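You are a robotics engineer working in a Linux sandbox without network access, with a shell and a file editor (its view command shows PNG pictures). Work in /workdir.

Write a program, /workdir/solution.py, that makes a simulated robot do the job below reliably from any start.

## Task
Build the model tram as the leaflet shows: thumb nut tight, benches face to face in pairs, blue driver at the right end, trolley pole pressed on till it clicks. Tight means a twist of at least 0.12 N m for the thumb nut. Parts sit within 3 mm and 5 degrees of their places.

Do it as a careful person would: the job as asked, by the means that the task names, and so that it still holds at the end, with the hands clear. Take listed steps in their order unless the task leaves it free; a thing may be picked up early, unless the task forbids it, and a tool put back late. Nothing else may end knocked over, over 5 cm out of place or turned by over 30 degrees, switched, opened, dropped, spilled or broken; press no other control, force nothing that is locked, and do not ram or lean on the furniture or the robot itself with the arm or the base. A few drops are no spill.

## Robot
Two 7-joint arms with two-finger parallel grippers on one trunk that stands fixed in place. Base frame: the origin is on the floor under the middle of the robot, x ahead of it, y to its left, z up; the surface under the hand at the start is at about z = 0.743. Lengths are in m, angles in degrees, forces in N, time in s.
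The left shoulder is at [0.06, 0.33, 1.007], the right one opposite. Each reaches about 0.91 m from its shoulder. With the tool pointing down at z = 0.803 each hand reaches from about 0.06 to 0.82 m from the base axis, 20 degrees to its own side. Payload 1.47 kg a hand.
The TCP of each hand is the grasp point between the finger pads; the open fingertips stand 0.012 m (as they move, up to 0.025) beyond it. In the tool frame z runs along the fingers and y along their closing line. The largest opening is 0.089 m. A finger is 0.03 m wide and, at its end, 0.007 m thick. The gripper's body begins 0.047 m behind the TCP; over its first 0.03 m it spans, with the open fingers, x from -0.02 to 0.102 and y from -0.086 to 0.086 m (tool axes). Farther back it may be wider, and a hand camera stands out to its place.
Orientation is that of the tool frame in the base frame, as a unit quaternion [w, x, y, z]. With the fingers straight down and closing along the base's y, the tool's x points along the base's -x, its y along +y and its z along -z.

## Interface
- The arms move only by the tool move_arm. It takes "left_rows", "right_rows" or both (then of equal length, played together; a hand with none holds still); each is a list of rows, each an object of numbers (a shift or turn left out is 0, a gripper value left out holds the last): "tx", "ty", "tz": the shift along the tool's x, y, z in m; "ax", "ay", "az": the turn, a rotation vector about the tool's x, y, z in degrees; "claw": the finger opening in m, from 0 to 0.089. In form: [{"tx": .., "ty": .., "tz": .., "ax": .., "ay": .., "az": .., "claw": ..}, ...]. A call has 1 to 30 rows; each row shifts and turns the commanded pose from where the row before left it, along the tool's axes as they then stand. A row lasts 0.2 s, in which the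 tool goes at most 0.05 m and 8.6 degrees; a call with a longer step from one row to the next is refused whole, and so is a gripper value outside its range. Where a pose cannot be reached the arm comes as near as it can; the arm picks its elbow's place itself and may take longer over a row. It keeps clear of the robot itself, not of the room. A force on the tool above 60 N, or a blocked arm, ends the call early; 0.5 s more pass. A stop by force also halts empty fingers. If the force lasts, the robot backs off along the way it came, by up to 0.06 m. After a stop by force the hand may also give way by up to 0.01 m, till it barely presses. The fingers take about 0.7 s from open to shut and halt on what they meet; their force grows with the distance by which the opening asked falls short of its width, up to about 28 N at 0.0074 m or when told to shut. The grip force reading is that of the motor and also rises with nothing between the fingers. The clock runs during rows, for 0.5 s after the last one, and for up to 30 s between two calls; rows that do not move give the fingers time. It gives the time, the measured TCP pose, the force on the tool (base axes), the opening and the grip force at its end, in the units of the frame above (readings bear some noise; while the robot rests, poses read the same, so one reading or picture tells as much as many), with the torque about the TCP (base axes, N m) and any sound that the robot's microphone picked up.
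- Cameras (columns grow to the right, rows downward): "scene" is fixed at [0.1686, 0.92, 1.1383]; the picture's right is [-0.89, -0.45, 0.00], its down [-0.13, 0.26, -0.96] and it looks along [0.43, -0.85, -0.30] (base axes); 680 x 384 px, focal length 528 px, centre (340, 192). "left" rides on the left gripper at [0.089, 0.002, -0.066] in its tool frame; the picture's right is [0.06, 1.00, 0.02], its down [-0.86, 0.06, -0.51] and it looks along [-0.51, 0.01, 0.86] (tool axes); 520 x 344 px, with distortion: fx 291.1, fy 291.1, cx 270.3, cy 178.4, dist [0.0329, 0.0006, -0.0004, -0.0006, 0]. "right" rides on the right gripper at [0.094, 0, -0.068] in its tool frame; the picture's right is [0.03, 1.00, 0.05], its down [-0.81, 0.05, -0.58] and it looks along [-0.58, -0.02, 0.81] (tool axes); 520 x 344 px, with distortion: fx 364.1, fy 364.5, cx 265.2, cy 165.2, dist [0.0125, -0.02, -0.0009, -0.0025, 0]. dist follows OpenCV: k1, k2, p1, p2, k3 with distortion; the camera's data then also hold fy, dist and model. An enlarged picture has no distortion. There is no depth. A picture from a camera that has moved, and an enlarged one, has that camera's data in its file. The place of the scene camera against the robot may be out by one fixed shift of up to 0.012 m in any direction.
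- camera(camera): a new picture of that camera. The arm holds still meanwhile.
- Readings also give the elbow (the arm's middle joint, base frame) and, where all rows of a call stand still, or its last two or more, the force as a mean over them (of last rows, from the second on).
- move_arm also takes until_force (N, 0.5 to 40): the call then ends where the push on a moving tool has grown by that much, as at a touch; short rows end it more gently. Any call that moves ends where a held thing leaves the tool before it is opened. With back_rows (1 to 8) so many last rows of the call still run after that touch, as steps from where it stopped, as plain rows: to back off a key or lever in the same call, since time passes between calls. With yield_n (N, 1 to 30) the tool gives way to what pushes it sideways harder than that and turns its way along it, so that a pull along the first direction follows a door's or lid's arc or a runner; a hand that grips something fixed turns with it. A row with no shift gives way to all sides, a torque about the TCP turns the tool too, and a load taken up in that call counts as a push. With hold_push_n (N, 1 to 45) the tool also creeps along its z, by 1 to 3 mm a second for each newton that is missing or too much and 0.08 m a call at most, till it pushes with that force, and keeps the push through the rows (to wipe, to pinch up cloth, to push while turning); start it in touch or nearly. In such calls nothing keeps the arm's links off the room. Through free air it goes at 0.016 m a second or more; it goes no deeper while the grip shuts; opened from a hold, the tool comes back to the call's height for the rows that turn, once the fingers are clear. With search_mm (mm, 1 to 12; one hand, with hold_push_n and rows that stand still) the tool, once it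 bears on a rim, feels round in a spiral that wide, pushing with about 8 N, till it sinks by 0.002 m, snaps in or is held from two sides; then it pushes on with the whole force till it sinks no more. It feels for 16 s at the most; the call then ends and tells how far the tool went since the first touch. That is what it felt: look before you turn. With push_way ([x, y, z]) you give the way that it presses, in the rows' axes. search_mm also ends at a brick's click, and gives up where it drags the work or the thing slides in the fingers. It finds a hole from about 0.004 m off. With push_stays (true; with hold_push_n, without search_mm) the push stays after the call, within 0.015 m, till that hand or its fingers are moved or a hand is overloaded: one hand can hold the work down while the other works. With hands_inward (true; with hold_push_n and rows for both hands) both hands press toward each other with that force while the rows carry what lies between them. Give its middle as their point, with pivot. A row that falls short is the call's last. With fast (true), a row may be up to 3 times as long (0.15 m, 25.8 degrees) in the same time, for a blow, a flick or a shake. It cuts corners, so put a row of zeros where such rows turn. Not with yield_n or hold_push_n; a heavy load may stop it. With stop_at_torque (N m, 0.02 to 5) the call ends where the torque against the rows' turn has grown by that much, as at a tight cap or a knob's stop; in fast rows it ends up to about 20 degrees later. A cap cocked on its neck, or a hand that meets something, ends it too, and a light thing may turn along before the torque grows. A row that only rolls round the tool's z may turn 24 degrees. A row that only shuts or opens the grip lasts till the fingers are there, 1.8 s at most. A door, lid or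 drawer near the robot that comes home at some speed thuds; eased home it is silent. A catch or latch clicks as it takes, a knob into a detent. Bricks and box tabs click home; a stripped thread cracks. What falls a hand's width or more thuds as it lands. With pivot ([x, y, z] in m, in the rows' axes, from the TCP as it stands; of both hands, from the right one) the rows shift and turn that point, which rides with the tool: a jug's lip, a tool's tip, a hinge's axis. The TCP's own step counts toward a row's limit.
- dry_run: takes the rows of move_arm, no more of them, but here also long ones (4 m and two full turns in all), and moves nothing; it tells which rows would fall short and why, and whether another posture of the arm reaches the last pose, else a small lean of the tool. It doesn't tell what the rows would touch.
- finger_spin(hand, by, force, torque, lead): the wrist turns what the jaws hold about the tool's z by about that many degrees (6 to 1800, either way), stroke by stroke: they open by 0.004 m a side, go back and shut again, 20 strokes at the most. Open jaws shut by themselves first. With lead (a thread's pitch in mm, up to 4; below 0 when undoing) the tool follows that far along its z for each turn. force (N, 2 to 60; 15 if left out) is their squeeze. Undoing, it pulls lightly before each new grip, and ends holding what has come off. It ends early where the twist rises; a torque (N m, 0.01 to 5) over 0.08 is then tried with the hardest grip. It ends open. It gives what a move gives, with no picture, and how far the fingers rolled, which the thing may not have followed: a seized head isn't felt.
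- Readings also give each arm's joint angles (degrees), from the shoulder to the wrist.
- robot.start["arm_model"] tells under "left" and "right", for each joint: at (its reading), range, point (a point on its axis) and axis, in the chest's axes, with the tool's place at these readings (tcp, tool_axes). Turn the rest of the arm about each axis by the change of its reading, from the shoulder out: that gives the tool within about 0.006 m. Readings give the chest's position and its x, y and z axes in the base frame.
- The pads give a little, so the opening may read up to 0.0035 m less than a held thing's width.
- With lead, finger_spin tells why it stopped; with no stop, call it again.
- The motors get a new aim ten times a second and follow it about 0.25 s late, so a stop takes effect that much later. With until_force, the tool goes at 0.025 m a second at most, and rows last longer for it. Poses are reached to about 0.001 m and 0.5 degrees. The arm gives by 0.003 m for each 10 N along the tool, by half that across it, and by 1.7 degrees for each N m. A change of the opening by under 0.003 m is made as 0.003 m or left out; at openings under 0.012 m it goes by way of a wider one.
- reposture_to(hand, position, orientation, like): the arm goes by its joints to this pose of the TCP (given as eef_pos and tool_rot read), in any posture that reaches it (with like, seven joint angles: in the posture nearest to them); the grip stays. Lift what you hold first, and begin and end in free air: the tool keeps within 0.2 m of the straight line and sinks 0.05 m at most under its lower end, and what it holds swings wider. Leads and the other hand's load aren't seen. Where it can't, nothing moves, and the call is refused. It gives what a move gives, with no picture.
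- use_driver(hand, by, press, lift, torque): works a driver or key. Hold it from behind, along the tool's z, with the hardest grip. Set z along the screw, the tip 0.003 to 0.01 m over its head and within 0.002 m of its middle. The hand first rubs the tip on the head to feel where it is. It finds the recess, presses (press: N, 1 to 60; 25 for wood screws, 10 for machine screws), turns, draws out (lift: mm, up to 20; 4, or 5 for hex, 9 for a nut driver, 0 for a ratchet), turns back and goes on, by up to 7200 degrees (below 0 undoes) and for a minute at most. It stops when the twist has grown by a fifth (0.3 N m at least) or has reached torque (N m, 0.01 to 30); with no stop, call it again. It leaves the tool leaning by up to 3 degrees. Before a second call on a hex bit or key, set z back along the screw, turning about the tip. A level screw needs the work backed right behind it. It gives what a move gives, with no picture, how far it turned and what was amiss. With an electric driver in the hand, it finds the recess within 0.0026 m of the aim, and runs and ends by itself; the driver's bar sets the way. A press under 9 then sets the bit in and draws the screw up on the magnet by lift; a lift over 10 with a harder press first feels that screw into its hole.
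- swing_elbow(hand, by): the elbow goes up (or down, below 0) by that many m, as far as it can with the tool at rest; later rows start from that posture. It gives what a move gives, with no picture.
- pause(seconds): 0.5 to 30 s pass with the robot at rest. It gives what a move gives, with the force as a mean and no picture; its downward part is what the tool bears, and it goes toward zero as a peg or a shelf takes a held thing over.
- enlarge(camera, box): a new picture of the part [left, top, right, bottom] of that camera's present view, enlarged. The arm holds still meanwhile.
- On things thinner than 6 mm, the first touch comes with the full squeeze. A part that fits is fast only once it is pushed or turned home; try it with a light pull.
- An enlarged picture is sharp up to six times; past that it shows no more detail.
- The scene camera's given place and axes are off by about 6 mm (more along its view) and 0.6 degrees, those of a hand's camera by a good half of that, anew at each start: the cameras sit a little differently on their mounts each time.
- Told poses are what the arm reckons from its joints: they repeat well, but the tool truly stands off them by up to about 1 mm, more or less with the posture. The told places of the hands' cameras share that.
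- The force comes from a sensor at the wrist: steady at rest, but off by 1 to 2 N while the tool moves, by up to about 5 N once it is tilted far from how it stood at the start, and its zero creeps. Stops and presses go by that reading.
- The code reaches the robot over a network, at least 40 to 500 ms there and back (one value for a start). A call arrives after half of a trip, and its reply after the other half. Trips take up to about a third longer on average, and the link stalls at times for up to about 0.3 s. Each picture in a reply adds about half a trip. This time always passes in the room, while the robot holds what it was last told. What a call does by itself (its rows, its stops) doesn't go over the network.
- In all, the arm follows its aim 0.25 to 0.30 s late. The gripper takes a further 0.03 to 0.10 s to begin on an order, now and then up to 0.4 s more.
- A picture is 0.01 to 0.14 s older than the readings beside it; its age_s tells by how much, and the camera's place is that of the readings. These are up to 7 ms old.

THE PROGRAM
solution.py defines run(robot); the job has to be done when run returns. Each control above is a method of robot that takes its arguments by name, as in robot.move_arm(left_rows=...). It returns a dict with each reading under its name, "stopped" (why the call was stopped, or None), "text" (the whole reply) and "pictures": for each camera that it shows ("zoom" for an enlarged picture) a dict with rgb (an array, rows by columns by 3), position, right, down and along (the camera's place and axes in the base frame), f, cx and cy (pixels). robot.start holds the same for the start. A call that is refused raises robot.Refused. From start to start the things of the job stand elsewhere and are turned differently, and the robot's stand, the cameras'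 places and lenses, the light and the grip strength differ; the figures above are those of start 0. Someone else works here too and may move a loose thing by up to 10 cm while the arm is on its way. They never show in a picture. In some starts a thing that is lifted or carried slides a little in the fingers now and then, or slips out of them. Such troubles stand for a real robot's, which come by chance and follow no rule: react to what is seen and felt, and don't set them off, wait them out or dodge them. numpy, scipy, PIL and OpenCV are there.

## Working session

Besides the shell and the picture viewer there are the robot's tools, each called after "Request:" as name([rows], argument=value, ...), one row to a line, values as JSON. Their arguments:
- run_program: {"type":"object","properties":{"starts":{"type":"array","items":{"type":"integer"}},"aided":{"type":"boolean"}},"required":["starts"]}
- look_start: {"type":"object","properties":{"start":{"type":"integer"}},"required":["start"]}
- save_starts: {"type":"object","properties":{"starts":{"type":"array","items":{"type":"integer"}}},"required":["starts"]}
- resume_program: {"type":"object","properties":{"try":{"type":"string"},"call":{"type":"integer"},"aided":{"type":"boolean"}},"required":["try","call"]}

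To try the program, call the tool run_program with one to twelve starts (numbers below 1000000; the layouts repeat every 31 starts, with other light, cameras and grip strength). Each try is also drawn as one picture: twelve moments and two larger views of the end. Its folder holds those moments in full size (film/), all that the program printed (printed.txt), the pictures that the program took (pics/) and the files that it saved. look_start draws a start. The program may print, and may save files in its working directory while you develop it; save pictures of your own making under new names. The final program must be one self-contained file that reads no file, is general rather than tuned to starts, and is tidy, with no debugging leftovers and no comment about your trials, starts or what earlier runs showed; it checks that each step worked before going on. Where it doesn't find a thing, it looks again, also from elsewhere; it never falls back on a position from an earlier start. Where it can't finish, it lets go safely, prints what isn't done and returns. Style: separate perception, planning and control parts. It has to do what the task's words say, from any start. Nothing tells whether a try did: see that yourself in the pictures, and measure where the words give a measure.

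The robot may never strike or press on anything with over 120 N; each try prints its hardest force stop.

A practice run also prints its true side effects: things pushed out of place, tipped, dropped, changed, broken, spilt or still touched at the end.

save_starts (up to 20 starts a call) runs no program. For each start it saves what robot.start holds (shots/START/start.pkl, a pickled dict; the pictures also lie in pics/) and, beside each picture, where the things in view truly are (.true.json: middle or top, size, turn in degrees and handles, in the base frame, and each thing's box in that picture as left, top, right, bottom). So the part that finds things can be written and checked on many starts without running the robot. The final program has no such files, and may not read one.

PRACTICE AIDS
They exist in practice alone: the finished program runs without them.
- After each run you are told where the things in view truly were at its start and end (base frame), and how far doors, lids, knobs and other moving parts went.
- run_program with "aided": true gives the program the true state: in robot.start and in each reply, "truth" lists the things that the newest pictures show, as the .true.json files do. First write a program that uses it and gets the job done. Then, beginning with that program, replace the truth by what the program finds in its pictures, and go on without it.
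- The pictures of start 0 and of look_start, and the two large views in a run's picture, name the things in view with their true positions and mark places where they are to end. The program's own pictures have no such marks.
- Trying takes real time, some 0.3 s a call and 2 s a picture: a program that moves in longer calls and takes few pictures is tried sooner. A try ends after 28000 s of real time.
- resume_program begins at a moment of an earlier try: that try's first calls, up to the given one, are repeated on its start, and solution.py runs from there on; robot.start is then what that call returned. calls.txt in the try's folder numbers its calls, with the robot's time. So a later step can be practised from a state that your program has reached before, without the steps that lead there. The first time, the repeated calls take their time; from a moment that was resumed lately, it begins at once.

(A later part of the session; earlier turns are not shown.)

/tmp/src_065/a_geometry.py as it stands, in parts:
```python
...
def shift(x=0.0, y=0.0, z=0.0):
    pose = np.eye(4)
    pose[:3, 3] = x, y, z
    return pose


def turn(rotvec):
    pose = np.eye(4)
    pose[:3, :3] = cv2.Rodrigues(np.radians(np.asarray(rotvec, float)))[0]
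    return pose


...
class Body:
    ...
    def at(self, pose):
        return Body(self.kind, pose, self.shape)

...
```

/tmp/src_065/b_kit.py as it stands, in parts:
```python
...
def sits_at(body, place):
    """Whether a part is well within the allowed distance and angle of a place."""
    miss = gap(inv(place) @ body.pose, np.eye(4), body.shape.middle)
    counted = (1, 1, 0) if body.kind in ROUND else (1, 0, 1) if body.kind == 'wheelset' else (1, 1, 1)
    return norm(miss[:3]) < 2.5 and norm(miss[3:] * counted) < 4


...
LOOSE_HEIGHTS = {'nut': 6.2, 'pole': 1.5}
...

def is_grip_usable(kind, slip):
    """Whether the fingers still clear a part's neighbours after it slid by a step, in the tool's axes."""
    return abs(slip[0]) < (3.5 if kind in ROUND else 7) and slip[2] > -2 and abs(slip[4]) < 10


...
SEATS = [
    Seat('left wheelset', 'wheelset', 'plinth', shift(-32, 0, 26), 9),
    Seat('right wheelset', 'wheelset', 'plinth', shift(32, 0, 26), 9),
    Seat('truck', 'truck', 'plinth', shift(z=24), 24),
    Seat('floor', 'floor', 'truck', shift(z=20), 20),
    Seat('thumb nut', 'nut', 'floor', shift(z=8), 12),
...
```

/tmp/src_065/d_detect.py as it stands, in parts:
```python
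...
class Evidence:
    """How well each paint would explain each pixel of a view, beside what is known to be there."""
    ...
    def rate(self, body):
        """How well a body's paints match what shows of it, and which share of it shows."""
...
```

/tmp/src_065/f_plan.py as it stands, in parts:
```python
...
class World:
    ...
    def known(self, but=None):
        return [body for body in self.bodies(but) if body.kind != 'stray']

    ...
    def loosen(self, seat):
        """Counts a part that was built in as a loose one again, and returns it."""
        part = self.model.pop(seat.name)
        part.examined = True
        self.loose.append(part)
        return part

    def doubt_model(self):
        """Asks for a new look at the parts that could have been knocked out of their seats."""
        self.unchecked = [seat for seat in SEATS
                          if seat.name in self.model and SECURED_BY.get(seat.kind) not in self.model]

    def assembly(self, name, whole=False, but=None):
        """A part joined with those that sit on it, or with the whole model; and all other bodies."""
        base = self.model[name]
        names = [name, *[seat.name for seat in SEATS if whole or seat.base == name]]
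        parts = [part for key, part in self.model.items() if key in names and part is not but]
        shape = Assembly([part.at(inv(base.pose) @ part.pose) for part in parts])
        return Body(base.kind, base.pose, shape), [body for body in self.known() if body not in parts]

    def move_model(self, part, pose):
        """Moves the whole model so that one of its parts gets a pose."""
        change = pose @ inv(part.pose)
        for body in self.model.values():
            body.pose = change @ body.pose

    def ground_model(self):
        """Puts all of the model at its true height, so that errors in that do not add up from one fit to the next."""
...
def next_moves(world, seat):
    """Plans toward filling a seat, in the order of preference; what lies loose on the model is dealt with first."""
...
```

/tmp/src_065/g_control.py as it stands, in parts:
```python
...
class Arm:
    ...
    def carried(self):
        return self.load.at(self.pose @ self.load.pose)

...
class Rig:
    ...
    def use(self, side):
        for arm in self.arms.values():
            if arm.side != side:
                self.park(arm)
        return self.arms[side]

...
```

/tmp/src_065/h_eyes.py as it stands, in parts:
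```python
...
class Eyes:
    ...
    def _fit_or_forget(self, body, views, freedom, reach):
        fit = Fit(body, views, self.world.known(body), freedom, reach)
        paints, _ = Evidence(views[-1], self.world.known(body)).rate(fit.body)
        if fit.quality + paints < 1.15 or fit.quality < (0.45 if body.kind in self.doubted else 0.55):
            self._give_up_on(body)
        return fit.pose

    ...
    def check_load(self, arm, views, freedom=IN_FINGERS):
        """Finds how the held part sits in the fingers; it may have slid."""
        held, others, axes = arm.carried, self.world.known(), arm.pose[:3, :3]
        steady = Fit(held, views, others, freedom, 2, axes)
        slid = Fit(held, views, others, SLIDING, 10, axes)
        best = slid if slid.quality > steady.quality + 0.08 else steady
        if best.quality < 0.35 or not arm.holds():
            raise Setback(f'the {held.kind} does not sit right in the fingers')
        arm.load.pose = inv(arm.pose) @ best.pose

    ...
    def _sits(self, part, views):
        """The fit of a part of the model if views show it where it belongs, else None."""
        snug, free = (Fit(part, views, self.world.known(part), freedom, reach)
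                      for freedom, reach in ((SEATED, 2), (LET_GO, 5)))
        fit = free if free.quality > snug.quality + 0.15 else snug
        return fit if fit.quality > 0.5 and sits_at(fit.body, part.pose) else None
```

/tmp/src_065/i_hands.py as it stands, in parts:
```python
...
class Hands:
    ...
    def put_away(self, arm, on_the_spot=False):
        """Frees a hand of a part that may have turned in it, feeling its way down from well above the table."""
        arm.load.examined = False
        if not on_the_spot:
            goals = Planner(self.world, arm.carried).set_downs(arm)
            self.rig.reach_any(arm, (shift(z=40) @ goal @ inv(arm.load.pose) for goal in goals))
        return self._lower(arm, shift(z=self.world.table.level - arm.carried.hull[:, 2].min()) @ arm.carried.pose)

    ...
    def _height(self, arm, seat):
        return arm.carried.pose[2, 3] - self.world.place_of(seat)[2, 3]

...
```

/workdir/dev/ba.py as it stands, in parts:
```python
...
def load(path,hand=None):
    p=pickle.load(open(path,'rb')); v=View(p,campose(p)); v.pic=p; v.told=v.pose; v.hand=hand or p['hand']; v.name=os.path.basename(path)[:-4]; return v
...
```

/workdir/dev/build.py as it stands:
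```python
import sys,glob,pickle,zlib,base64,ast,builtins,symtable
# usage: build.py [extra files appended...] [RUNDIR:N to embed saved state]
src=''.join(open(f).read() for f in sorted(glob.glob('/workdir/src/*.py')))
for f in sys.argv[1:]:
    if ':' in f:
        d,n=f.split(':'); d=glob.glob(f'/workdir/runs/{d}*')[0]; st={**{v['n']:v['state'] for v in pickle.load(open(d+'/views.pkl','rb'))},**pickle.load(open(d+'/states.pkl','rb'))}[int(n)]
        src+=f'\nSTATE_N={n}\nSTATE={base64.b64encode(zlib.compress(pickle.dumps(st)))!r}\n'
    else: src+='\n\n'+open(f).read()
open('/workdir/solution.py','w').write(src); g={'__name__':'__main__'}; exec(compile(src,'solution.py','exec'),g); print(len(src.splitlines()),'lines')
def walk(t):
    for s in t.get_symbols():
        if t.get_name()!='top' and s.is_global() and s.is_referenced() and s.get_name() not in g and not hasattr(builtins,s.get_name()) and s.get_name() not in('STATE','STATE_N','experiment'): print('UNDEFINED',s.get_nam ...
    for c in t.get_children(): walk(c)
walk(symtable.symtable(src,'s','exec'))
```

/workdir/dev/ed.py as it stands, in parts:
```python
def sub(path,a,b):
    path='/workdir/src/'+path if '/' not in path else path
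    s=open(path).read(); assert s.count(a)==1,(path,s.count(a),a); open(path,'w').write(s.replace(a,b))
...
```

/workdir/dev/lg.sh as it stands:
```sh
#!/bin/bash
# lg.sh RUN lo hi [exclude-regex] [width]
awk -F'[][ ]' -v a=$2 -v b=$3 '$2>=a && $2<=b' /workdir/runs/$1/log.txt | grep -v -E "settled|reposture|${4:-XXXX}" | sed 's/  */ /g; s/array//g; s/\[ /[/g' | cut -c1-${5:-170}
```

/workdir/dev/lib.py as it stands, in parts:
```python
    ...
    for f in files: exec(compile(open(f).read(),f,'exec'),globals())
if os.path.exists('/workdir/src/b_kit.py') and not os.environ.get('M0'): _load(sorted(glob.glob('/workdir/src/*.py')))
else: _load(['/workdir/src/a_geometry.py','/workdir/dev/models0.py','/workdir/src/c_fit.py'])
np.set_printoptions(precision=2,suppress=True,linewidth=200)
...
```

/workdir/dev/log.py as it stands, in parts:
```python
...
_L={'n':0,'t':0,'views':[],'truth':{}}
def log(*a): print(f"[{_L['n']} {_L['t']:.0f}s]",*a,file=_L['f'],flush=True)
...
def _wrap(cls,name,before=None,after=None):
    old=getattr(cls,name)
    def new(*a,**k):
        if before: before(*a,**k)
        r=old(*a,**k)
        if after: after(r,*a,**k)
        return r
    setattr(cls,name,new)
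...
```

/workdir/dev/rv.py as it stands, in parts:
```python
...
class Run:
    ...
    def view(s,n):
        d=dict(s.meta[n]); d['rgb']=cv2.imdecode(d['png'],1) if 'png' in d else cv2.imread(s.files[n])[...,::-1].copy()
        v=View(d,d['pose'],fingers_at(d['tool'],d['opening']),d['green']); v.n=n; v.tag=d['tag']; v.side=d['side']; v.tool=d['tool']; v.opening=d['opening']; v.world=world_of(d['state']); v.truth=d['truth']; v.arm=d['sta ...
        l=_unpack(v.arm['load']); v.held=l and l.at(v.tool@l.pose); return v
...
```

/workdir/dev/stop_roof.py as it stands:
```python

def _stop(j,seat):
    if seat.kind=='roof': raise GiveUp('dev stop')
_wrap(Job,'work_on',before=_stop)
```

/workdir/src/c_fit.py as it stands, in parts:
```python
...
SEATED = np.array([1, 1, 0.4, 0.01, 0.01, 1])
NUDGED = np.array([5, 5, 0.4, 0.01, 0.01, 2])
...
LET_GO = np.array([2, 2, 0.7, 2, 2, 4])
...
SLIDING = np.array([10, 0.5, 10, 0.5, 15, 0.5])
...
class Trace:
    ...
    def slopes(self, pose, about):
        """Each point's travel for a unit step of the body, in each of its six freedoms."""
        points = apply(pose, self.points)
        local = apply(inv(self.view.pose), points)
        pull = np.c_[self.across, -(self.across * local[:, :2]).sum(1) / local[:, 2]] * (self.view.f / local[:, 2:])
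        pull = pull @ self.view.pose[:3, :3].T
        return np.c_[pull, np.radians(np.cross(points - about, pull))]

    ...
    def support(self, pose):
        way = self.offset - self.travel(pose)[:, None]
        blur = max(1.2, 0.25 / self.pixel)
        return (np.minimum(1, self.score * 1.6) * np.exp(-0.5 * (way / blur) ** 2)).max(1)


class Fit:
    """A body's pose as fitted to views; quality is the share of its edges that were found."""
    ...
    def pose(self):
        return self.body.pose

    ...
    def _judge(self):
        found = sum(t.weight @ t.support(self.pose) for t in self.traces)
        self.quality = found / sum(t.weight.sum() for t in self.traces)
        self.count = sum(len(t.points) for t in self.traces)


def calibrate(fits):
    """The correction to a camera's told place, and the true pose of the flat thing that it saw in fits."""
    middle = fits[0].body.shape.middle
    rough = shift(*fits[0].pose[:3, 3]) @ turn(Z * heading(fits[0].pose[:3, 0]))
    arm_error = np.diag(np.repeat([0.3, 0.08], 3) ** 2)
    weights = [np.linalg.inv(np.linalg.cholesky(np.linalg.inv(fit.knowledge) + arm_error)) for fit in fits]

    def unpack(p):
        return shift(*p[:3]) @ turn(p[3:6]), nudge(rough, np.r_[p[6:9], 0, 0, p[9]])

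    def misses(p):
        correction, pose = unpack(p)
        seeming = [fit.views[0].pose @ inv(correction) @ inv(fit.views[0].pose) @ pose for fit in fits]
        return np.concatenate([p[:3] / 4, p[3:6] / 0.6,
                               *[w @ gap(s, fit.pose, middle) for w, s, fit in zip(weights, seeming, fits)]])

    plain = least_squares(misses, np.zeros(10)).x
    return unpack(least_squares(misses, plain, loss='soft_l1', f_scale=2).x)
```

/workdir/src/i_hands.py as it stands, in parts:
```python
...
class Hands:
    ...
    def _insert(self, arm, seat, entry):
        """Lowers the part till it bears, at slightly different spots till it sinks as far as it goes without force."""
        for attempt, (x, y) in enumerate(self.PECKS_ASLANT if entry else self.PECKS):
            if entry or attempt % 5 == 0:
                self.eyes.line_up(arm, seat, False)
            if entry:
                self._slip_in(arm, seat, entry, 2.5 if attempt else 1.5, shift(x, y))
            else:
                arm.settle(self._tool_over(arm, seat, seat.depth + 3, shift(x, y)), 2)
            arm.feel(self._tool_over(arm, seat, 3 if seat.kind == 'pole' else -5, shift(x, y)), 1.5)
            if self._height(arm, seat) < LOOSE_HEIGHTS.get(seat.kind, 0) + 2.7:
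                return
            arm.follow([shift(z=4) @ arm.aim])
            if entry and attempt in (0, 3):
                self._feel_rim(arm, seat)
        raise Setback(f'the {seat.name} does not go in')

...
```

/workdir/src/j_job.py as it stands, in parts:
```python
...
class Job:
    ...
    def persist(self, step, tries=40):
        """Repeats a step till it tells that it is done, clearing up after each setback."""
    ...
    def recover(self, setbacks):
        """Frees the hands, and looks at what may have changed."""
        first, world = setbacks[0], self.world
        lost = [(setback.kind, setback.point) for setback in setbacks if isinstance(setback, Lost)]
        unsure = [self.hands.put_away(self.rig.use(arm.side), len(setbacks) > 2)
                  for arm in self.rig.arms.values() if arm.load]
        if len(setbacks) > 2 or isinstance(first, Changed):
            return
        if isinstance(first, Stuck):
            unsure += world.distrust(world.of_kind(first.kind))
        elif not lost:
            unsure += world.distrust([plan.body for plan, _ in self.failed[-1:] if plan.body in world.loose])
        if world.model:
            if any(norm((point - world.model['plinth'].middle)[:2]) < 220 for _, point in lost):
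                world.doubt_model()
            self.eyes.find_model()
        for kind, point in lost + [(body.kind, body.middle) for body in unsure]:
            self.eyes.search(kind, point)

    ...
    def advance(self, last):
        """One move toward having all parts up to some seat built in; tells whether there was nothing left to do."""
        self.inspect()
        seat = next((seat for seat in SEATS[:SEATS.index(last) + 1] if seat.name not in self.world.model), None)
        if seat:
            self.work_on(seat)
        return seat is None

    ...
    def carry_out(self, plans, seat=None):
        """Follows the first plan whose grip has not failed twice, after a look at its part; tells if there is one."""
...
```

```bash
cd /workdir/dev && export OMP_NUM_THREADS=1 OPENBLAS_NUM_THREADS=1; cat > t62.py <<'EOF'
# seated checks: false alarms on true places, and detection with the believed place shifted
from rv import *
import lib, multiprocessing as mp
WIDE=np.array([7,7,1.5,2,2,4])
def judge(part,views,others):
    snug,free,wide=(Fit(part,views,others,fr,re) for fr,re in ((SEATED,2),(LET_GO,5),(WIDE,14)))
    return [x for f in (snug,free,wide) for x in (f.quality,sits_at(f.body,part.pose))]
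def one(name):
    R=Run(name); out=[]; ns=list(R.meta)
    if len(R.files)!=len(R.meta): return out
    ins=[n for n in ns if R.meta[n]['tag']=='inspect_model']
    groups=np.split(ins,np.flatnonzero(np.diff(ins)>1)+1); groups=[g for g in groups if len(g)==11]
    if len(groups)<2: return out
    a,b=groups[:2]; whole=[R.view(a[0]),R.view(b[0])]; w=whole[0].world; w.doubt_model()
    model,others=w.assembly('plinth',True); w.move_model(w.model['plinth'],Fit(model,whole,others,NUDGED,6).pose)
    rng=np.random.default_rng(len(ns))
    for k,seat in enumerate(w.unchecked):
        part=w.model[seat.name]; views=[R.view(a[k+1]),R.view(b[k+1])]
        out.append((seat.kind,0,name,judge(part,views,w.known(part))))
        if seat.kind=='side':
            for d in (4,8,13,18):
                s=rng.choice([-1,1]); out.append((seat.kind,d,name,judge(part.at(part.pose@shift(s*d,0,-2.5)@turn(Y*2.2*-s)),views,w.known(part))))
    return out
names=[os.path.basename(d) for p in sys.argv[1:] for d in sorted(glob.glob(f'/workdir/runs/{p}*'))]
with mp.Pool(2) as P: res=sum(P.map(one,names,1),[])
pickle.dump(res,open('/tmp/t62.pkl','wb'))
def ok(A,c): 
    u=A[:,c]>A[:,0]+.15; return np.where(u,(A[:,c]>.5)&(A[:,c+1]>0),(A[:,0]>.5)&(A[:,1]>0))
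for key in sorted({r[:2] for r in res}):
    A=np.array([r[3] for r in res if r[:2]==key],float); print(key,len(A),'pass: free',ok(A,2).sum(),'wide',ok(A,4).sum(),'snug q',np.percentile(A[:,0],[0,5,50,95,100]),'gain',np.percentile(A[:,4]-A[:,0],[0,5,50,95,100]))
EOF
time python3 t62.py 060 064 066
```

```text
('bench', 0) 100 pass: free 100 wide 100 snug q [0.57 0.66 0.78 0.85 0.89] gain [-0.02 -0.01  0.01  0.09  0.13]
('cab', 0) 50 pass: free 49 wide 49 snug q [0.69 0.74 0.81 0.85 0.87] gain [-0.    0.    0.03  0.05  0.07]
('driver', 0) 25 pass: free 25 wide 25 snug q [0.73 0.77 0.82 0.87 0.88] gain [-0.01 -0.01  0.    0.02  0.03]
('passenger', 0) 25 pass: free 25 wide 25 snug q [0.68 0.74 0.82 0.86 0.87] gain [-0.01 -0.    0.    0.02  0.02]
('side', 0) 50 pass: free 50 wide 49 snug q [0.57 0.7  0.78 0.85 0.86] gain [-0.02 -0.01  0.01  0.05  0.29]
('side', 4) 50 pass: free 15 wide 15 snug q [0.53 0.59 0.69 0.8  0.84] gain [-0.12 -0.02  0.08  0.21  0.28]
('side', 8) 50 pass: free 47 wide 19 snug q [0.5  0.51 0.6  0.7  0.72] gain [-0.09  0.01  0.18  0.25  0.27]
('side', 13) 50 pass: free 46 wide 6 snug q [0.45 0.48 0.57 0.68 0.69] gain [-0.23  0.11  0.21  0.29  0.33]
('side', 18) 50 pass: free 37 wide 33 snug q [0.47 0.51 0.58 0.69 0.74] gain [-0.19 -0.04  0.12  0.19  0.23]
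real	1m49.945s
user	3m25.864s
sys	0m3.259s
```

```bash
cd /workdir/dev && export OMP_NUM_THREADS=1 OPENBLAS_NUM_THREADS=1; cat > /tmp/e.py <<'EOF'
from ed import *
sub('c_fit.py',"""        self.count = sum(len(t.points) for t in self.traces)
""",'''        self.count = sum(len(t.points) for t in self.traces)

    def quality_along(self, direction):
        """The share that was found of those edges which tell where the body is along a direction."""
        found, expected = 0.0, 1e-9
        for t in self.traces:
            telling = t.weight * (t.pixel * t.slopes(self.pose, self.body.middle)[:, :3] @ direction) ** 2
            found, expected = found + telling @ t.support(self.pose), expected + telling.sum()
        return found / expected
''')
EOF
python3 - < /tmp/e.py; cat > t63.py <<'EOF'
# seated checks: lengthwise quality on true places, and with the believed place shifted
from rv import *
import lib, multiprocessing as mp
def judge(part,views,others):
    snug,free=(Fit(part,views,others,fr,re) for fr,re in ((SEATED,2),(LET_GO,5))); f=free if free.quality>snug.quality+.15 else snug
    return [f.quality>.5 and sits_at(f.body,part.pose),f.quality_along(part.pose[:3,0])]
def one(name):
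    R=Run(name); out=[]; ns=list(R.meta); rng=np.random.default_rng(len(ns))
    if len(R.files)!=len(R.meta): return out
    def both(tag,n,part,views,others):
        out.append((tag,part.kind,0,name,n,judge(part,views,others)))
        for d in (3,5,8,13,18) if part.kind=='side' else ():
            s=rng.choice([-1,1]); out.append((tag,part.kind,d,name,n,judge(part.at(part.pose@shift(s*d,0,-2.5)@turn(Y*2.2*-s)),views,others)))
    for n in ns:
        if R.meta[n]['tag']=='check_seated':
            v=R.view(n); w=v.world; seat=next(s for s in SEATS if s.name==list(w.model)[-1]); part=w.model[seat.name]; w.ground_model()
            base,others=w.assembly(seat.base,but=part); below=Fit(base,[v],others,NUDGED,4)
            if below.quality>.5 and below.count>80: w.move_model(w.model[seat.base],below.pose)
            both('seated',n,part,[v],w.known(part))
    ins=[n for n in ns if R.meta[n]['tag']=='inspect_model']
    groups=np.split(ins,np.flatnonzero(np.diff(ins)>1)+1)
    for a,b in zip(groups[::2],groups[1::2]):
        whole=[R.view(a[0]),R.view(b[0])]; w=whole[0].world; w.doubt_model()
        if not len(a)==len(b)==len(w.unchecked)+1: continue
        model,others=w.assembly('plinth',True); w.move_model(w.model['plinth'],Fit(model,whole,others,NUDGED,6).pose)
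        for k,seat in enumerate(w.unchecked):
            part=w.model[seat.name]; both('inspect',a[0],part,[R.view(a[k+1]),R.view(b[k+1])],w.known(part))
    return out
names=[os.path.basename(d) for p in sys.argv[1:] for d in sorted(glob.glob(f'/workdir/runs/{p}*'))]
with mp.Pool(2) as P: res=sum(P.map(one,names,1),[])
pickle.dump(res,open('/tmp/t63.pkl','wb'))
for key in sorted({r[:3] for r in res}):
    A=np.array([r[5] for r in res if r[:3]==key],float); P=A[A[:,0]>0,1]; print(key,len(A),'pass',len(P),'>.4',(P>.4).sum(),'>.5',(P>.5).sum(),'q_x',np.percentile(P,[0,5,50,95,100]) if len(P) else '')
EOF
time python3 t63.py 060 064 066
```

```text
('inspect', 'bench', 0) 104 pass 104 >.4 104 >.5 104 q_x [0.54 0.65 0.76 0.9  0.93]
('inspect', 'box', 0) 56 pass 55 >.4 55 >.5 55 q_x [0.67 0.72 0.93 0.98 0.99]
('inspect', 'cab', 0) 51 pass 50 >.4 50 >.5 50 q_x [0.67 0.75 0.82 0.87 0.89]
('inspect', 'driver', 0) 26 pass 26 >.4 26 >.5 26 q_x [0.69 0.73 0.79 0.87 0.89]
('inspect', 'passenger', 0) 26 pass 26 >.4 26 >.5 26 q_x [0.67 0.72 0.81 0.86 0.9 ]
('inspect', 'pole', 0) 23 pass 23 >.4 23 >.5 23 q_x [0.61 0.62 0.73 0.83 0.85]
('inspect', 'roof', 0) 30 pass 30 >.4 30 >.5 30 q_x [0.74 0.76 0.88 0.93 0.94]
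('inspect', 'side', 0) 52 pass 52 >.4 51 >.5 51 q_x [0.21 0.63 0.73 0.81 0.84]
('inspect', 'side', 3) 52 pass 49 >.4 45 >.5 34 q_x [0.34 0.39 0.55 0.63 0.85]
('inspect', 'side', 5) 52 pass 18 >.4 0 >.5 0 q_x [0.1  0.11 0.14 0.28 0.35]
('inspect', 'side', 8) 52 pass 48 >.4 0 >.5 0 q_x [0.08 0.09 0.15 0.23 0.26]
('inspect', 'side', 13) 52 pass 46 >.4 0 >.5 0 q_x [0.08 0.09 0.14 0.21 0.32]
('inspect', 'side', 18) 52 pass 40 >.4 0 >.5 0 q_x [0.08 0.08 0.14 0.23 0.26]
('seated', 'bench', 0) 100 pass 100 >.4 100 >.5 100 q_x [0.56 0.66 0.81 0.89 0.92]
('seated', 'box', 0) 46 pass 46 >.4 46 >.5 46 q_x [0.95 0.96 0.98 1.   1.  ]
('seated', 'cab', 0) 50 pass 50 >.4 50 >.5 50 q_x [0.67 0.69 0.73 0.8  0.85]
('seated', 'driver', 0) 25 pass 25 >.4 25 >.5 25 q_x [0.76 0.79 0.83 0.86 0.87]
('seated', 'floor', 0) 25 pass 25 >.4 25 >.5 25 q_x [0.8  0.81 0.9  0.95 0.96]
('seated', 'passenger', 0) 25 pass 25 >.4 25 >.5 25 q_x [0.76 0.76 0.82 0.88 0.89]
('seated', 'pole', 0) 23 pass 23 >.4 23 >.5 23 q_x [0.65 0.7  0.85 0.89 0.89]
('seated', 'roof', 0) 23 pass 23 >.4 23 >.5 23 q_x [0.68 0.7  0.82 0.91 0.92]
('seated', 'side', 0) 50 pass 50 >.4 49 >.5 48 q_x [0.06 0.52 0.75 0.92 0.94]
('seated', 'side', 3) 50 pass 50 >.4 39 >.5 32 q_x [0.1  0.24 0.63 0.97 1.  ]
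('seated', 'side', 5) 50 pass 47 >.4 19 >.5 16 q_x [0.01 0.07 0.34 0.91 0.99]
('seated', 'side', 8) 50 pass 50 >.4 16 >.5 12 q_x [0.01 0.05 0.21 0.63 0.8 ]
('seated', 'side', 13) 50 pass 47 >.4 2 >.5 1 q_x [0.03 0.03 0.1  0.38 0.76]
('seated', 'side', 18) 50 pass 49 >.4 3 >.5 0 q_x [0.02 0.03 0.1  0.38 0.5 ]
('seated', 'truck', 0) 25 pass 24 >.4 24 >.5 24 q_x [0.73 0.77 0.83 0.93 0.94]
('seated', 'wheelset', 0) 50 pass 50 >.4 50 >.5 50 q_x [0.68 0.72 0.81 0.87 0.88]
real	2m27.182s
user	4m38.579s
sys	0m8.412s
```

```bash
cd /workdir/dev && cat > /tmp/e.py <<'EOF'
from ed import *
sub('c_fit.py',"""def calibrate(fits):""",'''def likelier(expected, surprising, lead):
    """The first of two fits, unless the second is better by a lead."""
    return surprising if surprising.quality > expected.quality + lead else expected


def calibrate(fits):''')
sub('h_eyes.py',"""        fit = Fit(body, views, self.world.known(body), freedom, reach)
        paints, _ = Evidence(views[-1], self.world.known(body)).rate(fit.body)
""","""        others = self.world.known(body)
        fit = likelier(Fit(body, views, others, freedom, 2), Fit(body, views, others, freedom, reach), 0.04)
        paints, _ = Evidence(views[-1], others).rate(fit.body)
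""")
sub('h_eyes.py',"""        steady = Fit(held, views, others, freedom, 2, axes)
        slid = Fit(held, views, others, SLIDING, 10, axes)
        best = slid if slid.quality > steady.quality + 0.08 else steady
""","""        best = likelier(Fit(held, views, others, freedom, 2, axes), Fit(held, views, others, SLIDING, 10, axes), 0.08)
""")
sub('h_eyes.py',"""        snug, free = (Fit(part, views, self.world.known(part), freedom, reach)
                      for freedom, reach in ((SEATED, 2), (LET_GO, 5)))
        fit = free if free.quality > snug.quality + 0.15 else snug
        return fit if fit.quality > 0.5 and sits_at(fit.body, part.pose) else None
""","""        others = self.world.known(part)
        fit = likelier(Fit(part, views, others, SEATED, 2), Fit(part, views, others, LET_GO, 5), 0.15)
        is_sound = fit.quality > 0.5 and fit.quality_along(part.pose[:3, 0]) > 0.42
        return fit if is_sound and sits_at(fit.body, part.pose) else None
""")
sub('i_hands.py',"""            if self._height(arm, seat) < LOOSE_HEIGHTS.get(seat.kind, 0) + 2.7:
""","""            if has_sunk(seat.kind, self._height(arm, seat)):
""")
sub('b_kit.py',"""def is_grip_usable(""",'''def has_sunk(kind, height):
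    """Whether a held part that bears at a height is in its seat. A side swivels half way in with an end on the rim."""
    return height < LOOSE_HEIGHTS.get(kind, 0) + (1 if kind == 'side' else 2.7)


def is_grip_usable(''')
sub('j_job.py',"""        unsure = [self.hands.put_away(self.rig.use(arm.side), len(setbacks) > 2)
                  for arm in self.rig.arms.values() if arm.load]
""","""        laden = [arm for arm in self.rig.arms.values() if arm.load]
        scenes = [point for _, point in lost] + [arm.carried.middle for arm in laden]
        unsure = [self.hands.put_away(self.rig.use(arm.side), len(setbacks) > 2) for arm in laden]
""")
sub('j_job.py',"< 220 for _, point in lost)","< 220 for point in scenes)")
EOF
python3 - < /tmp/e.py; cd ..; grep -n "def use" -A12 src/g_control.py; grep -n "def park" -A16 src/g_control.py;  grep -n "def check_grip" -A12 src/g_control.py; awk 'length>120{print FILENAME":"FNR": "$0}' src/*.py; python3 dev/build.py dev/log.py 066_start198:739
```

```text
238:    def use(self, side):
239-        for arm in self.arms.values():
240-            if arm.side != side:
241-                self.park(arm)
242-        return self.arms[side]
243-
244-    def nearest(self, point):
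245-        return self.use('left' if point[1] > 0 else 'right')
246-
247-    def park(self, arm):
248-        goal = waiting_pose(self.world.table, arm.side)
249-        if norm(gap(arm.aim, goal)) > 10:
250-            self.reach(arm, goal)
247:    def park(self, arm):
248-        goal = waiting_pose(self.world.table, arm.side)
249-        if norm(gap(arm.aim, goal)) > 10:
250-            self.reach(arm, goal)
251-
252-    def reach_any(self, arm, goals, obstacles=()):
253-        """Goes over the things on the table to an early one of some poses, skipping more of them after each failure."""
254-        terrain = Terrain(self.world.table, [*self.world.bodies(), *obstacles])
255-        for number, goal in zip(range(129), goals):
256-            poses = number in (0, 1, 2, 4, 8, 16, 32, 64, 128) and terrain.route(arm, goal)
257-            if poses and arm.can_follow(poses):
258-                return arm.travel(poses, self.world.table)
259-        raise Setback(f'the {arm.side} arm has no way to its goal')
260-
261-    def reach(self, arm, goal, obstacles=()):
262-        self.reach_any(arm, [goal], obstacles)
199:    def check_grip(self):
200-        if self.load and ('left the tool' in (self.stopped or '') or self.opening < min(3.0, 0.3 * self.width)):
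201-            dropped, self.load = self.carried, None
202-            raise Lost(f'the {dropped.kind} slipped out of the fingers', dropped.kind, dropped.middle)
203-
204-    def picture(self, points=None):
205-        """A view through the hand's camera: all that it sees, or enlarged around points."""
206-        lens = self.lens
207-        size = np.array(lens['rgb'].shape[1::-1])
208-        low, high = np.zeros(2), size
209-        if points is not None:
210-            local = apply(inv(self.pose @ self.mount), points)
211-            flat = np.clip(local[:, :2] / np.maximum(local[:, 2:], 1), -1.2, 1.2)
3420 lines
```

Request:
resume_program(try="066_start198", call=739, aided=true)

```text
start 198: the program ran to its end; ended at 1657 s after 306 calls; force stops 0; side effects: none; picture: runs/067_start198/film.png
truly, at the start (base frame, m): cobbled plinth middle [0.686, 0.079, 0.769], turned 46.0 degrees; wheelset middle [0.65, 0.568, 0.748], turned -168.0 degrees; wheelset middle [0.533, -0.181, 0.748], turned -125.0 degrees; tram truck middle [0.635, 0.294, 0.75], turned 6.0 degrees; tram floor middle [0.493, 0.127, 0.741], turned -93.0 degrees; tram bench middle [0.48, -0.243, 0.751], turned -39.0 degrees; tram bench middle [0.571, -0.157, 0.751], turned -58.0 degrees; tram bench middle [0.624, -0.405, 0.751], turned 17.0 degrees; tram bench middle [0.6, -0.114, 0.751], turned 142.0 degrees; driver figure middle [0.565, -0.336, 0.757], turned 21.0 degrees; passenger figure middle [0.538, -0.415, 0.757], turned -22.0 degrees; tram side middle [0.571, 0.433, 0.769], turned -93.0 degrees; tram side middle [0.615, 0.431, 0.769], turned 87.0 degrees; tram cab middle [0.512, -0.109, 0.765], turned -85.0 degrees; tram cab middle [0.518, -0.307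, 0.765], turned 1.0 degrees; tram roof middle [0.798, 0.39, 0.752], turned 2.0 degrees
truly, at the end (base frame, m): cobbled plinth middle [0.617, 0.079, 0.769], turned 75.0 degrees; wheelset middle [0.625, 0.111, 0.765], turned 75.0 degrees; tram truck middle [0.618, 0.079, 0.774], turned 75.0 degrees; tram floor middle [0.618, 0.079, 0.785], turned -105.0 degrees; tram bench middle [0.624, 0.102, 0.798], turned 75.0 degrees; tram bench middle [0.632, 0.131, 0.798], turned -105.0 degrees; driver figure middle [0.636, 0.15, 0.804], turned 129.0 degrees; passenger figure middle [0.599, 0.008, 0.804], turned -130.0 degrees; tram side middle [0.638, 0.074, 0.812], turned 75.0 degrees; tram side middle [0.598, 0.085, 0.812], turned -105.0 degrees; tram cab middle [0.643, 0.171, 0.812], turned 75.0 degrees; tram cab middle [0.594, -0.013, 0.812], turned -105.0 degrees; tram roof middle [0.618, 0.079, 0.849], turned 75.0 degrees; destination box middle [0.595, -0.012, 0.85], turned 75.0 degrees; destination box middle [0.642, 0.17, 0.85], turned 75.0 degrees; trolley pole middle [0.611, 0.054, 0.882], turned 74.0 degrees
The tram is built.
```

```bash
cd /workdir && dev/lg.sh 067_start198 770 860 'settled|reposture' 150 | grep -v "cab\|bench\|driver\|passenger" | head -44; python3 dev/build.py dev/log.py dev/stop_roof.py 066_start198:666; python3 - <<'EOF'
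import pickle
print([n for n in pickle.load(open('/workdir/runs/066_start198/states.pkl','rb')) if 640<n<700])
EOF
cat dev/e3.py
```

```text
[775 1206s] fit inspect_model plinth q=0.69 n=1742 [0.17 -0.4 0.45 0. 0. -0.03]
[775 1206s] fit _sits side q=0.83 n=1502 [0.25 0.02 -0.7 0. -0. 0.08]
[775 1206s] fit _sits side q=0.83 n=1507 [0.25 0.01 -0.85 0.08 -0.17 0.06]
[775 1206s] fit _sits side q=0.57 n=1417 [0.04 0.09 1.05 0. -0. 0.41]
[775 1206s] fit _sits side q=0.63 n=1407 [0.3 0.69 1.31 2.56 -0.78 -0.3 ]
[785 1224s] fit _is_seated floor q=0.73 n=1029 [0.67 -0.48 0.66 -0. -0. -0.15]
[785 1224s] fit _sits side q=0.64 n=1285 [-0.06 0.17 0.3 -0. -0. 0.17]
[785 1224s] fit _sits side q=0.66 n=1317 [0.01 0.23 0.17 -0.52 -0.27 0.25]
[785 1224s] SECOND LOOK far side False
[785 1224s] INSPECTED 10 ['side']
[800 1245s] PIN side [598. 84. 802.] 51 (([602., 97., 815.]), ([-0.04, 0. , 1. ])) 0.87
[800 1245s] note side [602. 97. 815.] -105 [-0.04 0. 1. ]
[812 1271s] PIN side [602. 97. 815.] 12 (([602., 97., 815.]), ([-0.04, 0. , 1. ])) 0.85
[815 1280s] fit _fit_or_forget side q=0.77 n=1075 [0.3 0.35 -0.11 0. -0. -0.08]
[815 1280s] fit _fit_or_forget side q=0.77 n=1076 [0.29 0.36 -0.11 0. -0. -0.09]
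[815 1280s] mark side 1.2835166
[815 1280s] fit _read_mark side q=0.77 n=1072 [0.09 -0.01 -0.06 0. -0. 0.01]
[815 1280s] PLAN far side left side [602. 97. 815.] cost 0.1 w4 lean 2 up [-0. 0. 1.] seat
[819 1286s] fit _fit_or_forget side q=0.77 n=598 [-0.62 -0.58 -0.01 -0. -0. 0.24]
[819 1286s] fit _fit_or_forget side q=0.78 n=594 [-0.6 -0.54 -0.01 -0. -0. 0.25]
[823 1293s] grasp 4.0/4 [-0.16 0. -0.2 0. 0.04 0. ] [-0.1 0.6 1.1]
[827 1297s] fit check_load side q=0.82 n=303 [0.3 0.24 0.01 -0.04 -0.1 0.15]
[827 1297s] fit check_load side q=0.84 n=307 [0.65 0.1 -0.21 0.1 0.28 0.27]
[827 1297s] fit line_up floor q=0.77 n=319 [-0.25 0.07 0.02 0. -0. 0.06]
[830 1303s] fit check_load side q=0.85 n=299 [-0.34 -0.24 0.05 -0.05 -0.04 0.14]
[830 1303s] fit check_load side q=0.86 n=321 [2.32 -0.34 5.96 -0.18 5.01 0.3 ]
[830 1303s] fit line_up floor q=0.79 n=372 [-0.07 -0.07 -0.09 0. -0. -0.03]
[832 1307s] felt True 2.10 above goal; xy [0.64 -0.23] F [-0.9 0.3 1.6]
[833 1313s] slipped in: F [-1.2 1.3 0.4] at [-0.1 -0.87 1.83]
[834 1314s] felt True 5.13 above goal; xy [0.17 0.24] F [-0.1 0.7 1.1]
[834 1314s] HEIGHT far side 0.13 F [-0.1 0.7 1.1] T [-0.1 0.06 -0.01] off [-0.55 -0.01 0.13]
[837 1317s] fit _is_seated floor q=0.77 n=459 [-0.37 0.01 -0.07 0. -0. -0.11]
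[837 1317s] fit _sits side q=0.88 n=550 [0.26 -0.18 -0.08 -0. -0. 0.09]
[837 1317s] fit _sits side q=0.88 n=595 [0.2 -0.54 -0.12 0.32 -0.31 0.09]
[837 1317s] PLAN roof left roof [800. 390. 753.] cost 7.5 w56.0 lean 0 up [0. 0. 1.] [740. 400. 737.] [0. 0. 1.] to 0
[842 1329s] fit _fit_or_forget roof q=0.91 n=425 [-1.07 -0.55 -0.02 -0. -0. -0.08]
[842 1329s] fit _fit_or_forget roof q=0.91 n=425 [-1.07 -0.55 -0.02 0. -0. -0.08]
[846 1336s] grasp 56.0/56.0 [-0.07 0. -0.16 0. 0.23 0. ] [0. 0.4 1.8]
[850 1343s] fit check_load roof q=0.88 n=331 [-0.32 0.09 0.15 -0.08 -0.05 -0.04]
[850 1343s] fit check_load roof q=0.88 n=337 [-0.32 0.08 0.22 -0.18 -0.09 -0.04]
[852 1347s] felt True 4.86 above goal; xy [-0.24 0.22] F [0.1 0.5 0.6]
[852 1347s] note roof [740. 400. 753.] -60 [0. 0. 1.]
[854 1350s] PLAN roof left roof [740. 400. 753.] cost 0.0 w56 lean 0 up [0. 0. 1.] seat
[858 1353s] fit _fit_or_forget roof q=0.93 n=522 [0.23 -0.17 0.01 0. -0. 0.15]
3426 lines
[658, 662, 685]
def experiment(job):
    job.recover([Lost('slipped','pole',np.array([560.,-85,850]))])
    try: job.assemble()
    except GiveUp as e: print('Giving up',e)
    job.finish()
```

```bash
cd /workdir && cat > dev/e3.py <<'EOF'
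def experiment(job):
    seat=next(s for s in SEATS if s.name=='far side'); err=[]
    def off(r,e,a,b):
        if err: b.pose=b.pose@shift(err.pop())
    _wrap(Eyes,'locate',after=off)
    try:
        for d in (3,-3,5.5,-5.5):
            log('ERROR FED',d); err.append(d)
            if seat.name in job.world.model: job.world.loosen(seat)
            first=[True]
            def step():
                if first: first.pop(); job.carry_out(next_moves(job.world,seat),seat)
                return job.advance(seat)
            job.persist(step)
            log('TRUTH',[(x['centre'],x['tilt']) for x in _L['truth'] if x['name'] in('tram side','tram floor')])
    except GiveUp as e: print('Giving up',e)
EOF
python3 dev/build.py dev/log.py dev/e3.py 066_start198:658
```

```text
3438 lines
```

Request:
resume_program(try="066_start198", call=658, aided=true)

```text
start 198: the program ran to its end; ended at 4146 s after 1560 calls; force stops 1, the hardest at 60 N; side effects: none; picture: runs/068_start198/film.png
truly, at the start (base frame, m): cobbled plinth middle [0.686, 0.079, 0.769], turned 46.0 degrees; wheelset middle [0.65, 0.568, 0.748], turned -168.0 degrees; wheelset middle [0.533, -0.181, 0.748], turned -125.0 degrees; tram truck middle [0.635, 0.294, 0.75], turned 6.0 degrees; tram floor middle [0.493, 0.127, 0.741], turned -93.0 degrees; tram bench middle [0.48, -0.243, 0.751], turned -39.0 degrees; tram bench middle [0.571, -0.157, 0.751], turned -58.0 degrees; tram bench middle [0.624, -0.405, 0.751], turned 17.0 degrees; tram bench middle [0.6, -0.114, 0.751], turned 142.0 degrees; driver figure middle [0.565, -0.336, 0.757], turned 21.0 degrees; passenger figure middle [0.538, -0.415, 0.757], turned -22.0 degrees; tram side middle [0.571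, 0.433, 0.769], turned -93.0 degrees; tram side middle [0.615, 0.431, 0.769], turned 87.0 degrees; tram cab middle [0.512, -0.109, 0.765], turned -85.0 degrees; tram cab middle [0.518, -0.307, 0.765], turned 1.0 degrees; tram roof middle [0.798, 0.39, 0.752], turned 2.0 degrees
truly, at the end (base frame, m): cobbled plinth middle [0.658, 0.088, 0.769], turned 72.0 degrees; tram truck middle [0.659, 0.088, 0.774], turned 73.0 degrees; tram floor middle [0.659, 0.088, 0.785], turned -107.0 degrees; tram bench middle [0.665, 0.11, 0.798], turned 74.0 degrees; tram bench middle [0.652, 0.065, 0.798], turned -107.0 degrees; tram bench middle [0.674, 0.14, 0.798], turned -106.0 degrees; tram bench middle [0.643, 0.036, 0.798], turned 73.0 degrees; driver figure middle [0.864, 0.039, 0.743], turned 89.0 degrees; passenger figure middle [0.713, -0.167, 0.743], turned -127.0 degrees; tram side middle [0.725, 0.056, 0.748], turned 71.0 degrees; tram side middle [0.594, 0.125, 0.748], turned -108.0 degrees; tram cab middle [0.512, -0.109, 0.765], turned -85.0 degrees; tram cab middle [0.518, -0.307, 0.765], turned 1.0 degrees; tram roof middle [0.798, 0.39, 0.752], turned 2.0 degrees; destination box middle [0.649, -0.154, 0.745], turned -60.0 degrees; destination box middle [0.568, 0.614, 0.745], turned 63.0 degrees
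Setback: the far side slid too far in the fingers
Setback: the side slipped out of the fingers
Setback: the left arm has no way to its goal
Setback: the left arm has no way to its goal
Setback: the left arm has no way to its goal
Setback: the left arm has no way to its goal
Setback: the left arm has no way to its goal
Setback: the left arm has no way to its goal
Setback: the left arm has no way to its goal
Setback: the left arm has no way to its goal
Setback: the bench 3 met something above its place
Setback: the bench lies a little differently
Setback: the fingers did not close on the driver
Setback: the fingers did not close on the driver
Giving up a step keeps failing
```

```bash
cd /workdir && grep -E "ERROR|TRUTH|HEIGHT|RIM|SETBACK|SECOND|INSPECTED|PLAN|Trace" runs/068_start198/log.txt | tr -s ' ' | cut -c1-150
```

```text
[660 0s] ERROR FED 3
[660 0s] PLAN far side left side [616. 430. 769.] cost 0.0 w4 lean 0 up [ 0. -0. 1.] seat
[680 1088s] HEIGHT far side -0.39 F [-0.1 0.3 1.1] T [0.01 0.02 0. ] off [-0.55 0.36 -0.39]
[683 1091s] TRUTH [([0.617, 0.08, 0.785], 0), ([0.638, 0.075, 0.812], 0), ([0.598, 0.086, 0.812], 0)]
[683 1091s] ERROR FED -3
[683 1091s] PLAN far side left side [598. 86. 812.] cost 0.0 w4 lean 0 up [0. 0. 1.] seat
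[702 1122s] HEIGHT far side 0.03 F [-0.2 0.3 0.7] T [-0.04 0.01 -0.01] off [-0.58 0.51 0.03]
[705 1125s] TRUTH [([0.617, 0.08, 0.785], 0), ([0.638, 0.075, 0.812], 0), ([0.598, 0.085, 0.812], 0)]
[705 1125s] ERROR FED 5.5
[705 1125s] PLAN far side left side [598. 85. 812.] cost 0.0 w4 lean 0 up [0. 0. 1.] seat
[717 1138s] SETBACK the far side slid too far in the fingers 1
[751 1176s] INSPECTED 7 []
[768 1210s] PLAN far side left side [739. 280. 765.] cost 0.0 w4 lean 0 up [ 0. -0. 1.] seat
[789 1248s] HEIGHT far side -0.34 F [-0.6 0.3 0.9] T [-0.03 0. 0.01] off [-0.53 0.98 -0.34]
[803 1267s] SECOND LOOK far side True
[803 1267s] TRUTH [([0.618, 0.08, 0.785], 0), ([0.639, 0.075, 0.812], 0), ([0.598, 0.085, 0.812], 0)]
[803 1267s] ERROR FED -5.5
[803 1267s] PLAN far side left side [598. 85. 812.] cost 0.0 w4 lean 0 up [0. 0. 1.] seat
[822 1299s] HEIGHT far side 2.43 F [1.2 0.6 1. ] T [-0.11 0.01 0.03] off [-0.08 -0.29 2.43]
[824 1301s] HEIGHT far side 10.93 F [0.4 0.2 0.5] T [-0.03 0.07 0. ] off [-0. -0.58 10.93]
[826 1305s] HEIGHT far side 4.91 F [0.2 0.6 1.3] T [-0.04 0.04 0.01] off [-0.06 3. 4.91]
[827 1306s] RIM far side [-0. 0. -0.09]
[833 1318s] HEIGHT far side 1.84 F [-0.5 1.2 2.7] T [-0.17 0.1 -0.03] off [ 0.03 -1.39 1.84]
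[838 1328s] SETBACK the side slipped out of the fingers 1
[893 1402s] SECOND LOOK bench 3 False
[901 1414s] SECOND LOOK bench 4 False
[909 1426s] SECOND LOOK driver False
[917 1438s] SECOND LOOK passenger False
[925 1450s] SECOND LOOK near side False
[925 1450s] INSPECTED 7 ['bench', 'bench', 'driver', 'passenger', 'side']
[1232 1991s] PLAN bench 3 left bench [655. 94. 801.] cost 11.6 w24 lean 15 up [0. 0.3 1. ] [720. 280. 737.] [0. 0. 1.] to 0
[1234 2003s] SETBACK the left arm has no way to its goal 1
[1254 2030s] PLAN bench 3 left bench [656. 94. 801.] cost 11.2 w24 lean 15 up [0. 0.3 1. ] [720. 280. 737.] [0. 0. 1.] to 0
[1256 2040s] SETBACK the left arm has no way to its goal 1
[1276 2067s] PLAN bench 3 left bench [656. 94. 801.] cost 11.1 w24 lean 15 up [0. 0.3 1. ] [720. 280. 737.] [0. 0. 1.] to 0
[1278 2077s] SETBACK the left arm has no way to its goal 1
[1298 2104s] PLAN bench 3 left bench [656. 94. 801.] cost 11.2 w24 lean 15 up [0. 0.3 1. ] [720. 280. 737.] [0. 0. 1.] to 0
[1300 2114s] SETBACK the left arm has no way to its goal 1
[1320 2141s] PLAN bench 3 left bench [656. 94. 801.] cost 11.3 w24 lean 21 up [0. 0.3 1. ] [720. 280. 737.] [0. 0. 1.] to 15
[1322 2151s] SETBACK the left arm has no way to its goal 1
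[1342 2178s] PLAN bench 3 left bench [656. 94. 801.] cost 12.1 w24 lean 21 up [0. 0.3 1. ] [720. 280. 737.] [0. 0. 1.] to 15
[1344 2188s] SETBACK the left arm has no way to its goal 1
[1365 2215s] PLAN bench 3 left bench [656. 94. 801.] cost 11.3 w24 lean 21 up [0. 0.3 1. ] [720. 280. 737.] [0. 0. 1.] to 15
[1367 2225s] SETBACK the left arm has no way to its goal 1
[1389 2252s] PLAN bench 3 left bench [656. 94. 801.] cost 11.2 w24 lean 21 up [0. 0.3 1. ] [720. 280. 737.] [0. 0. 1.] to 15
[1391 2262s] SETBACK the left arm has no way to its goal 1
[1413 2290s] PLAN bench 3 right bench [656. 94. 801.] cost 14.2 w24 lean 34 up [0. 0.3 1. ] [ 600. -120. 737.] [0. 0. 1.] to 30
[1464 2396s] PLAN bench 3 left side [594. 86. 753.] cost 1.5 w0 lean 0 up [ 0. 1. -0.1] DRAGGING
[1515 2525s] PLAN bench 3 left side [604. 106. 754.] cost 5.8 w0 lean 25 up [ 0. 1. -0.1] DRAGGING
[1565 2653s] PLAN bench 3 left side [596. 125. 749.] cost 3.6 w0 lean 0 up [ 0. 0.9 -0.3] DRAGGING
[1613 2766s] PLAN bench 3 left side [596. 125. 749.] cost 3.7 w0 lean 0 up [-0. 0.9 -0.3] DRAGGING
[1661 2877s] PLAN bench 3 left side [595. 125. 749.] cost 3.9 w0 lean 0 up [ 0. 0.9 -0.3] DRAGGING
[1707 2988s] PLAN bench 3 left side [595. 125. 749.] cost 3.9 w0 lean 0 up [ 0. 0.9 -0.3] DRAGGING
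[1753 3097s] PLAN bench 3 left side [595. 126. 749.] cost 4.0 w0 lean 0 up [-0. 0.9 -0.3] DRAGGING
[1804 3214s] PLAN bench 3 left side [595. 125. 749.] cost 4.0 w0 lean 0 up [ 0. 0.9 -0.3] DRAGGING
[1840 3286s] PLAN bench 3 left bench [ 600. -120. 751.] cost 0.4 w24 lean 0 up [-0. 0. 1.] seat
[1857 3325s] SETBACK the bench 3 met something above its place 1
[1881 3363s] INSPECTED 2 []
[1908 3427s] PLAN bench 3 left side [595. 126. 749.] cost 3.4 w0 lean 0 up [ 0. 0.9 -0.3] DRAGGING
[1951 3536s] PLAN bench 3 left side [594. 126. 749.] cost 3.4 w0 lean 0 up [ 0. 0.9 -0.3] DRAGGING
[1979 3598s] PLAN bench 3 left bench [743. 137. 745.] cost 1.6 w0 lean 25 up [1. 0. 0.] DRAGGING
[1984 3629s] SETBACK the bench lies a little differently 1
[1984 3629s] PLAN bench 3 left bench [721. 280. 751.] cost 0.0 w24 lean 0 up [-0. 0. 1.] seat
[2006 3680s] HEIGHT bench 3 0.10 F [ 1.9 -0.3 1.5] T [0.23 0.24 0. ] off [-0.7 0. 0.1]
[2009 3683s] PLAN bench 4 left bench [748. 136. 745.] cost 1.6 w0 lean 25 up [1. 0. 0.] DRAGGING
[2034 3740s] PLAN bench 4 left bench [772. 123. 745.] cost 26.4 w24 lean 15 up [ 1. -0. -0.] [720. 266. 745.] [1. 0. 0.] to 15
[2052 3788s] PLAN bench 4 left bench [720. 280. 745.] cost 15.8 w24 lean 30 up [1. 0. 0.] [720. 280. 739.] [0.3 0. 0.9] to 40
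[2085 3854s] PLAN bench 4 left bench [720. 282. 751.] cost 0.0 w24 lean 0 up [ 0. -0. 1.] seat
[2107 3907s] HEIGHT bench 4 -0.05 F [ 1.8 -1.3 1.9] T [0.14 0.32 0.01] off [ 0.67 0.18 -0.05]
[2110 3909s] PLAN driver left driver [869. 44. 743.] cost 19.8 w34.0 lean 50 up [ 1. 0. -0.] ROUGH
[2122 3945s] SETBACK the fingers did not close on the driver 1
[2143 3977s] PLAN driver left driver [871. 46. 743.] cost 15.8 w8.0 lean 50 up [ 1. 0. -0.] ROUGH
[2154 4013s] SETBACK the fingers did not close on the driver 1
[2177 4047s] PLAN driver left driver [872. 44. 743.] cost 7.2 w0 lean 50 up [ 1. 0. -0.] DRAGGING
```

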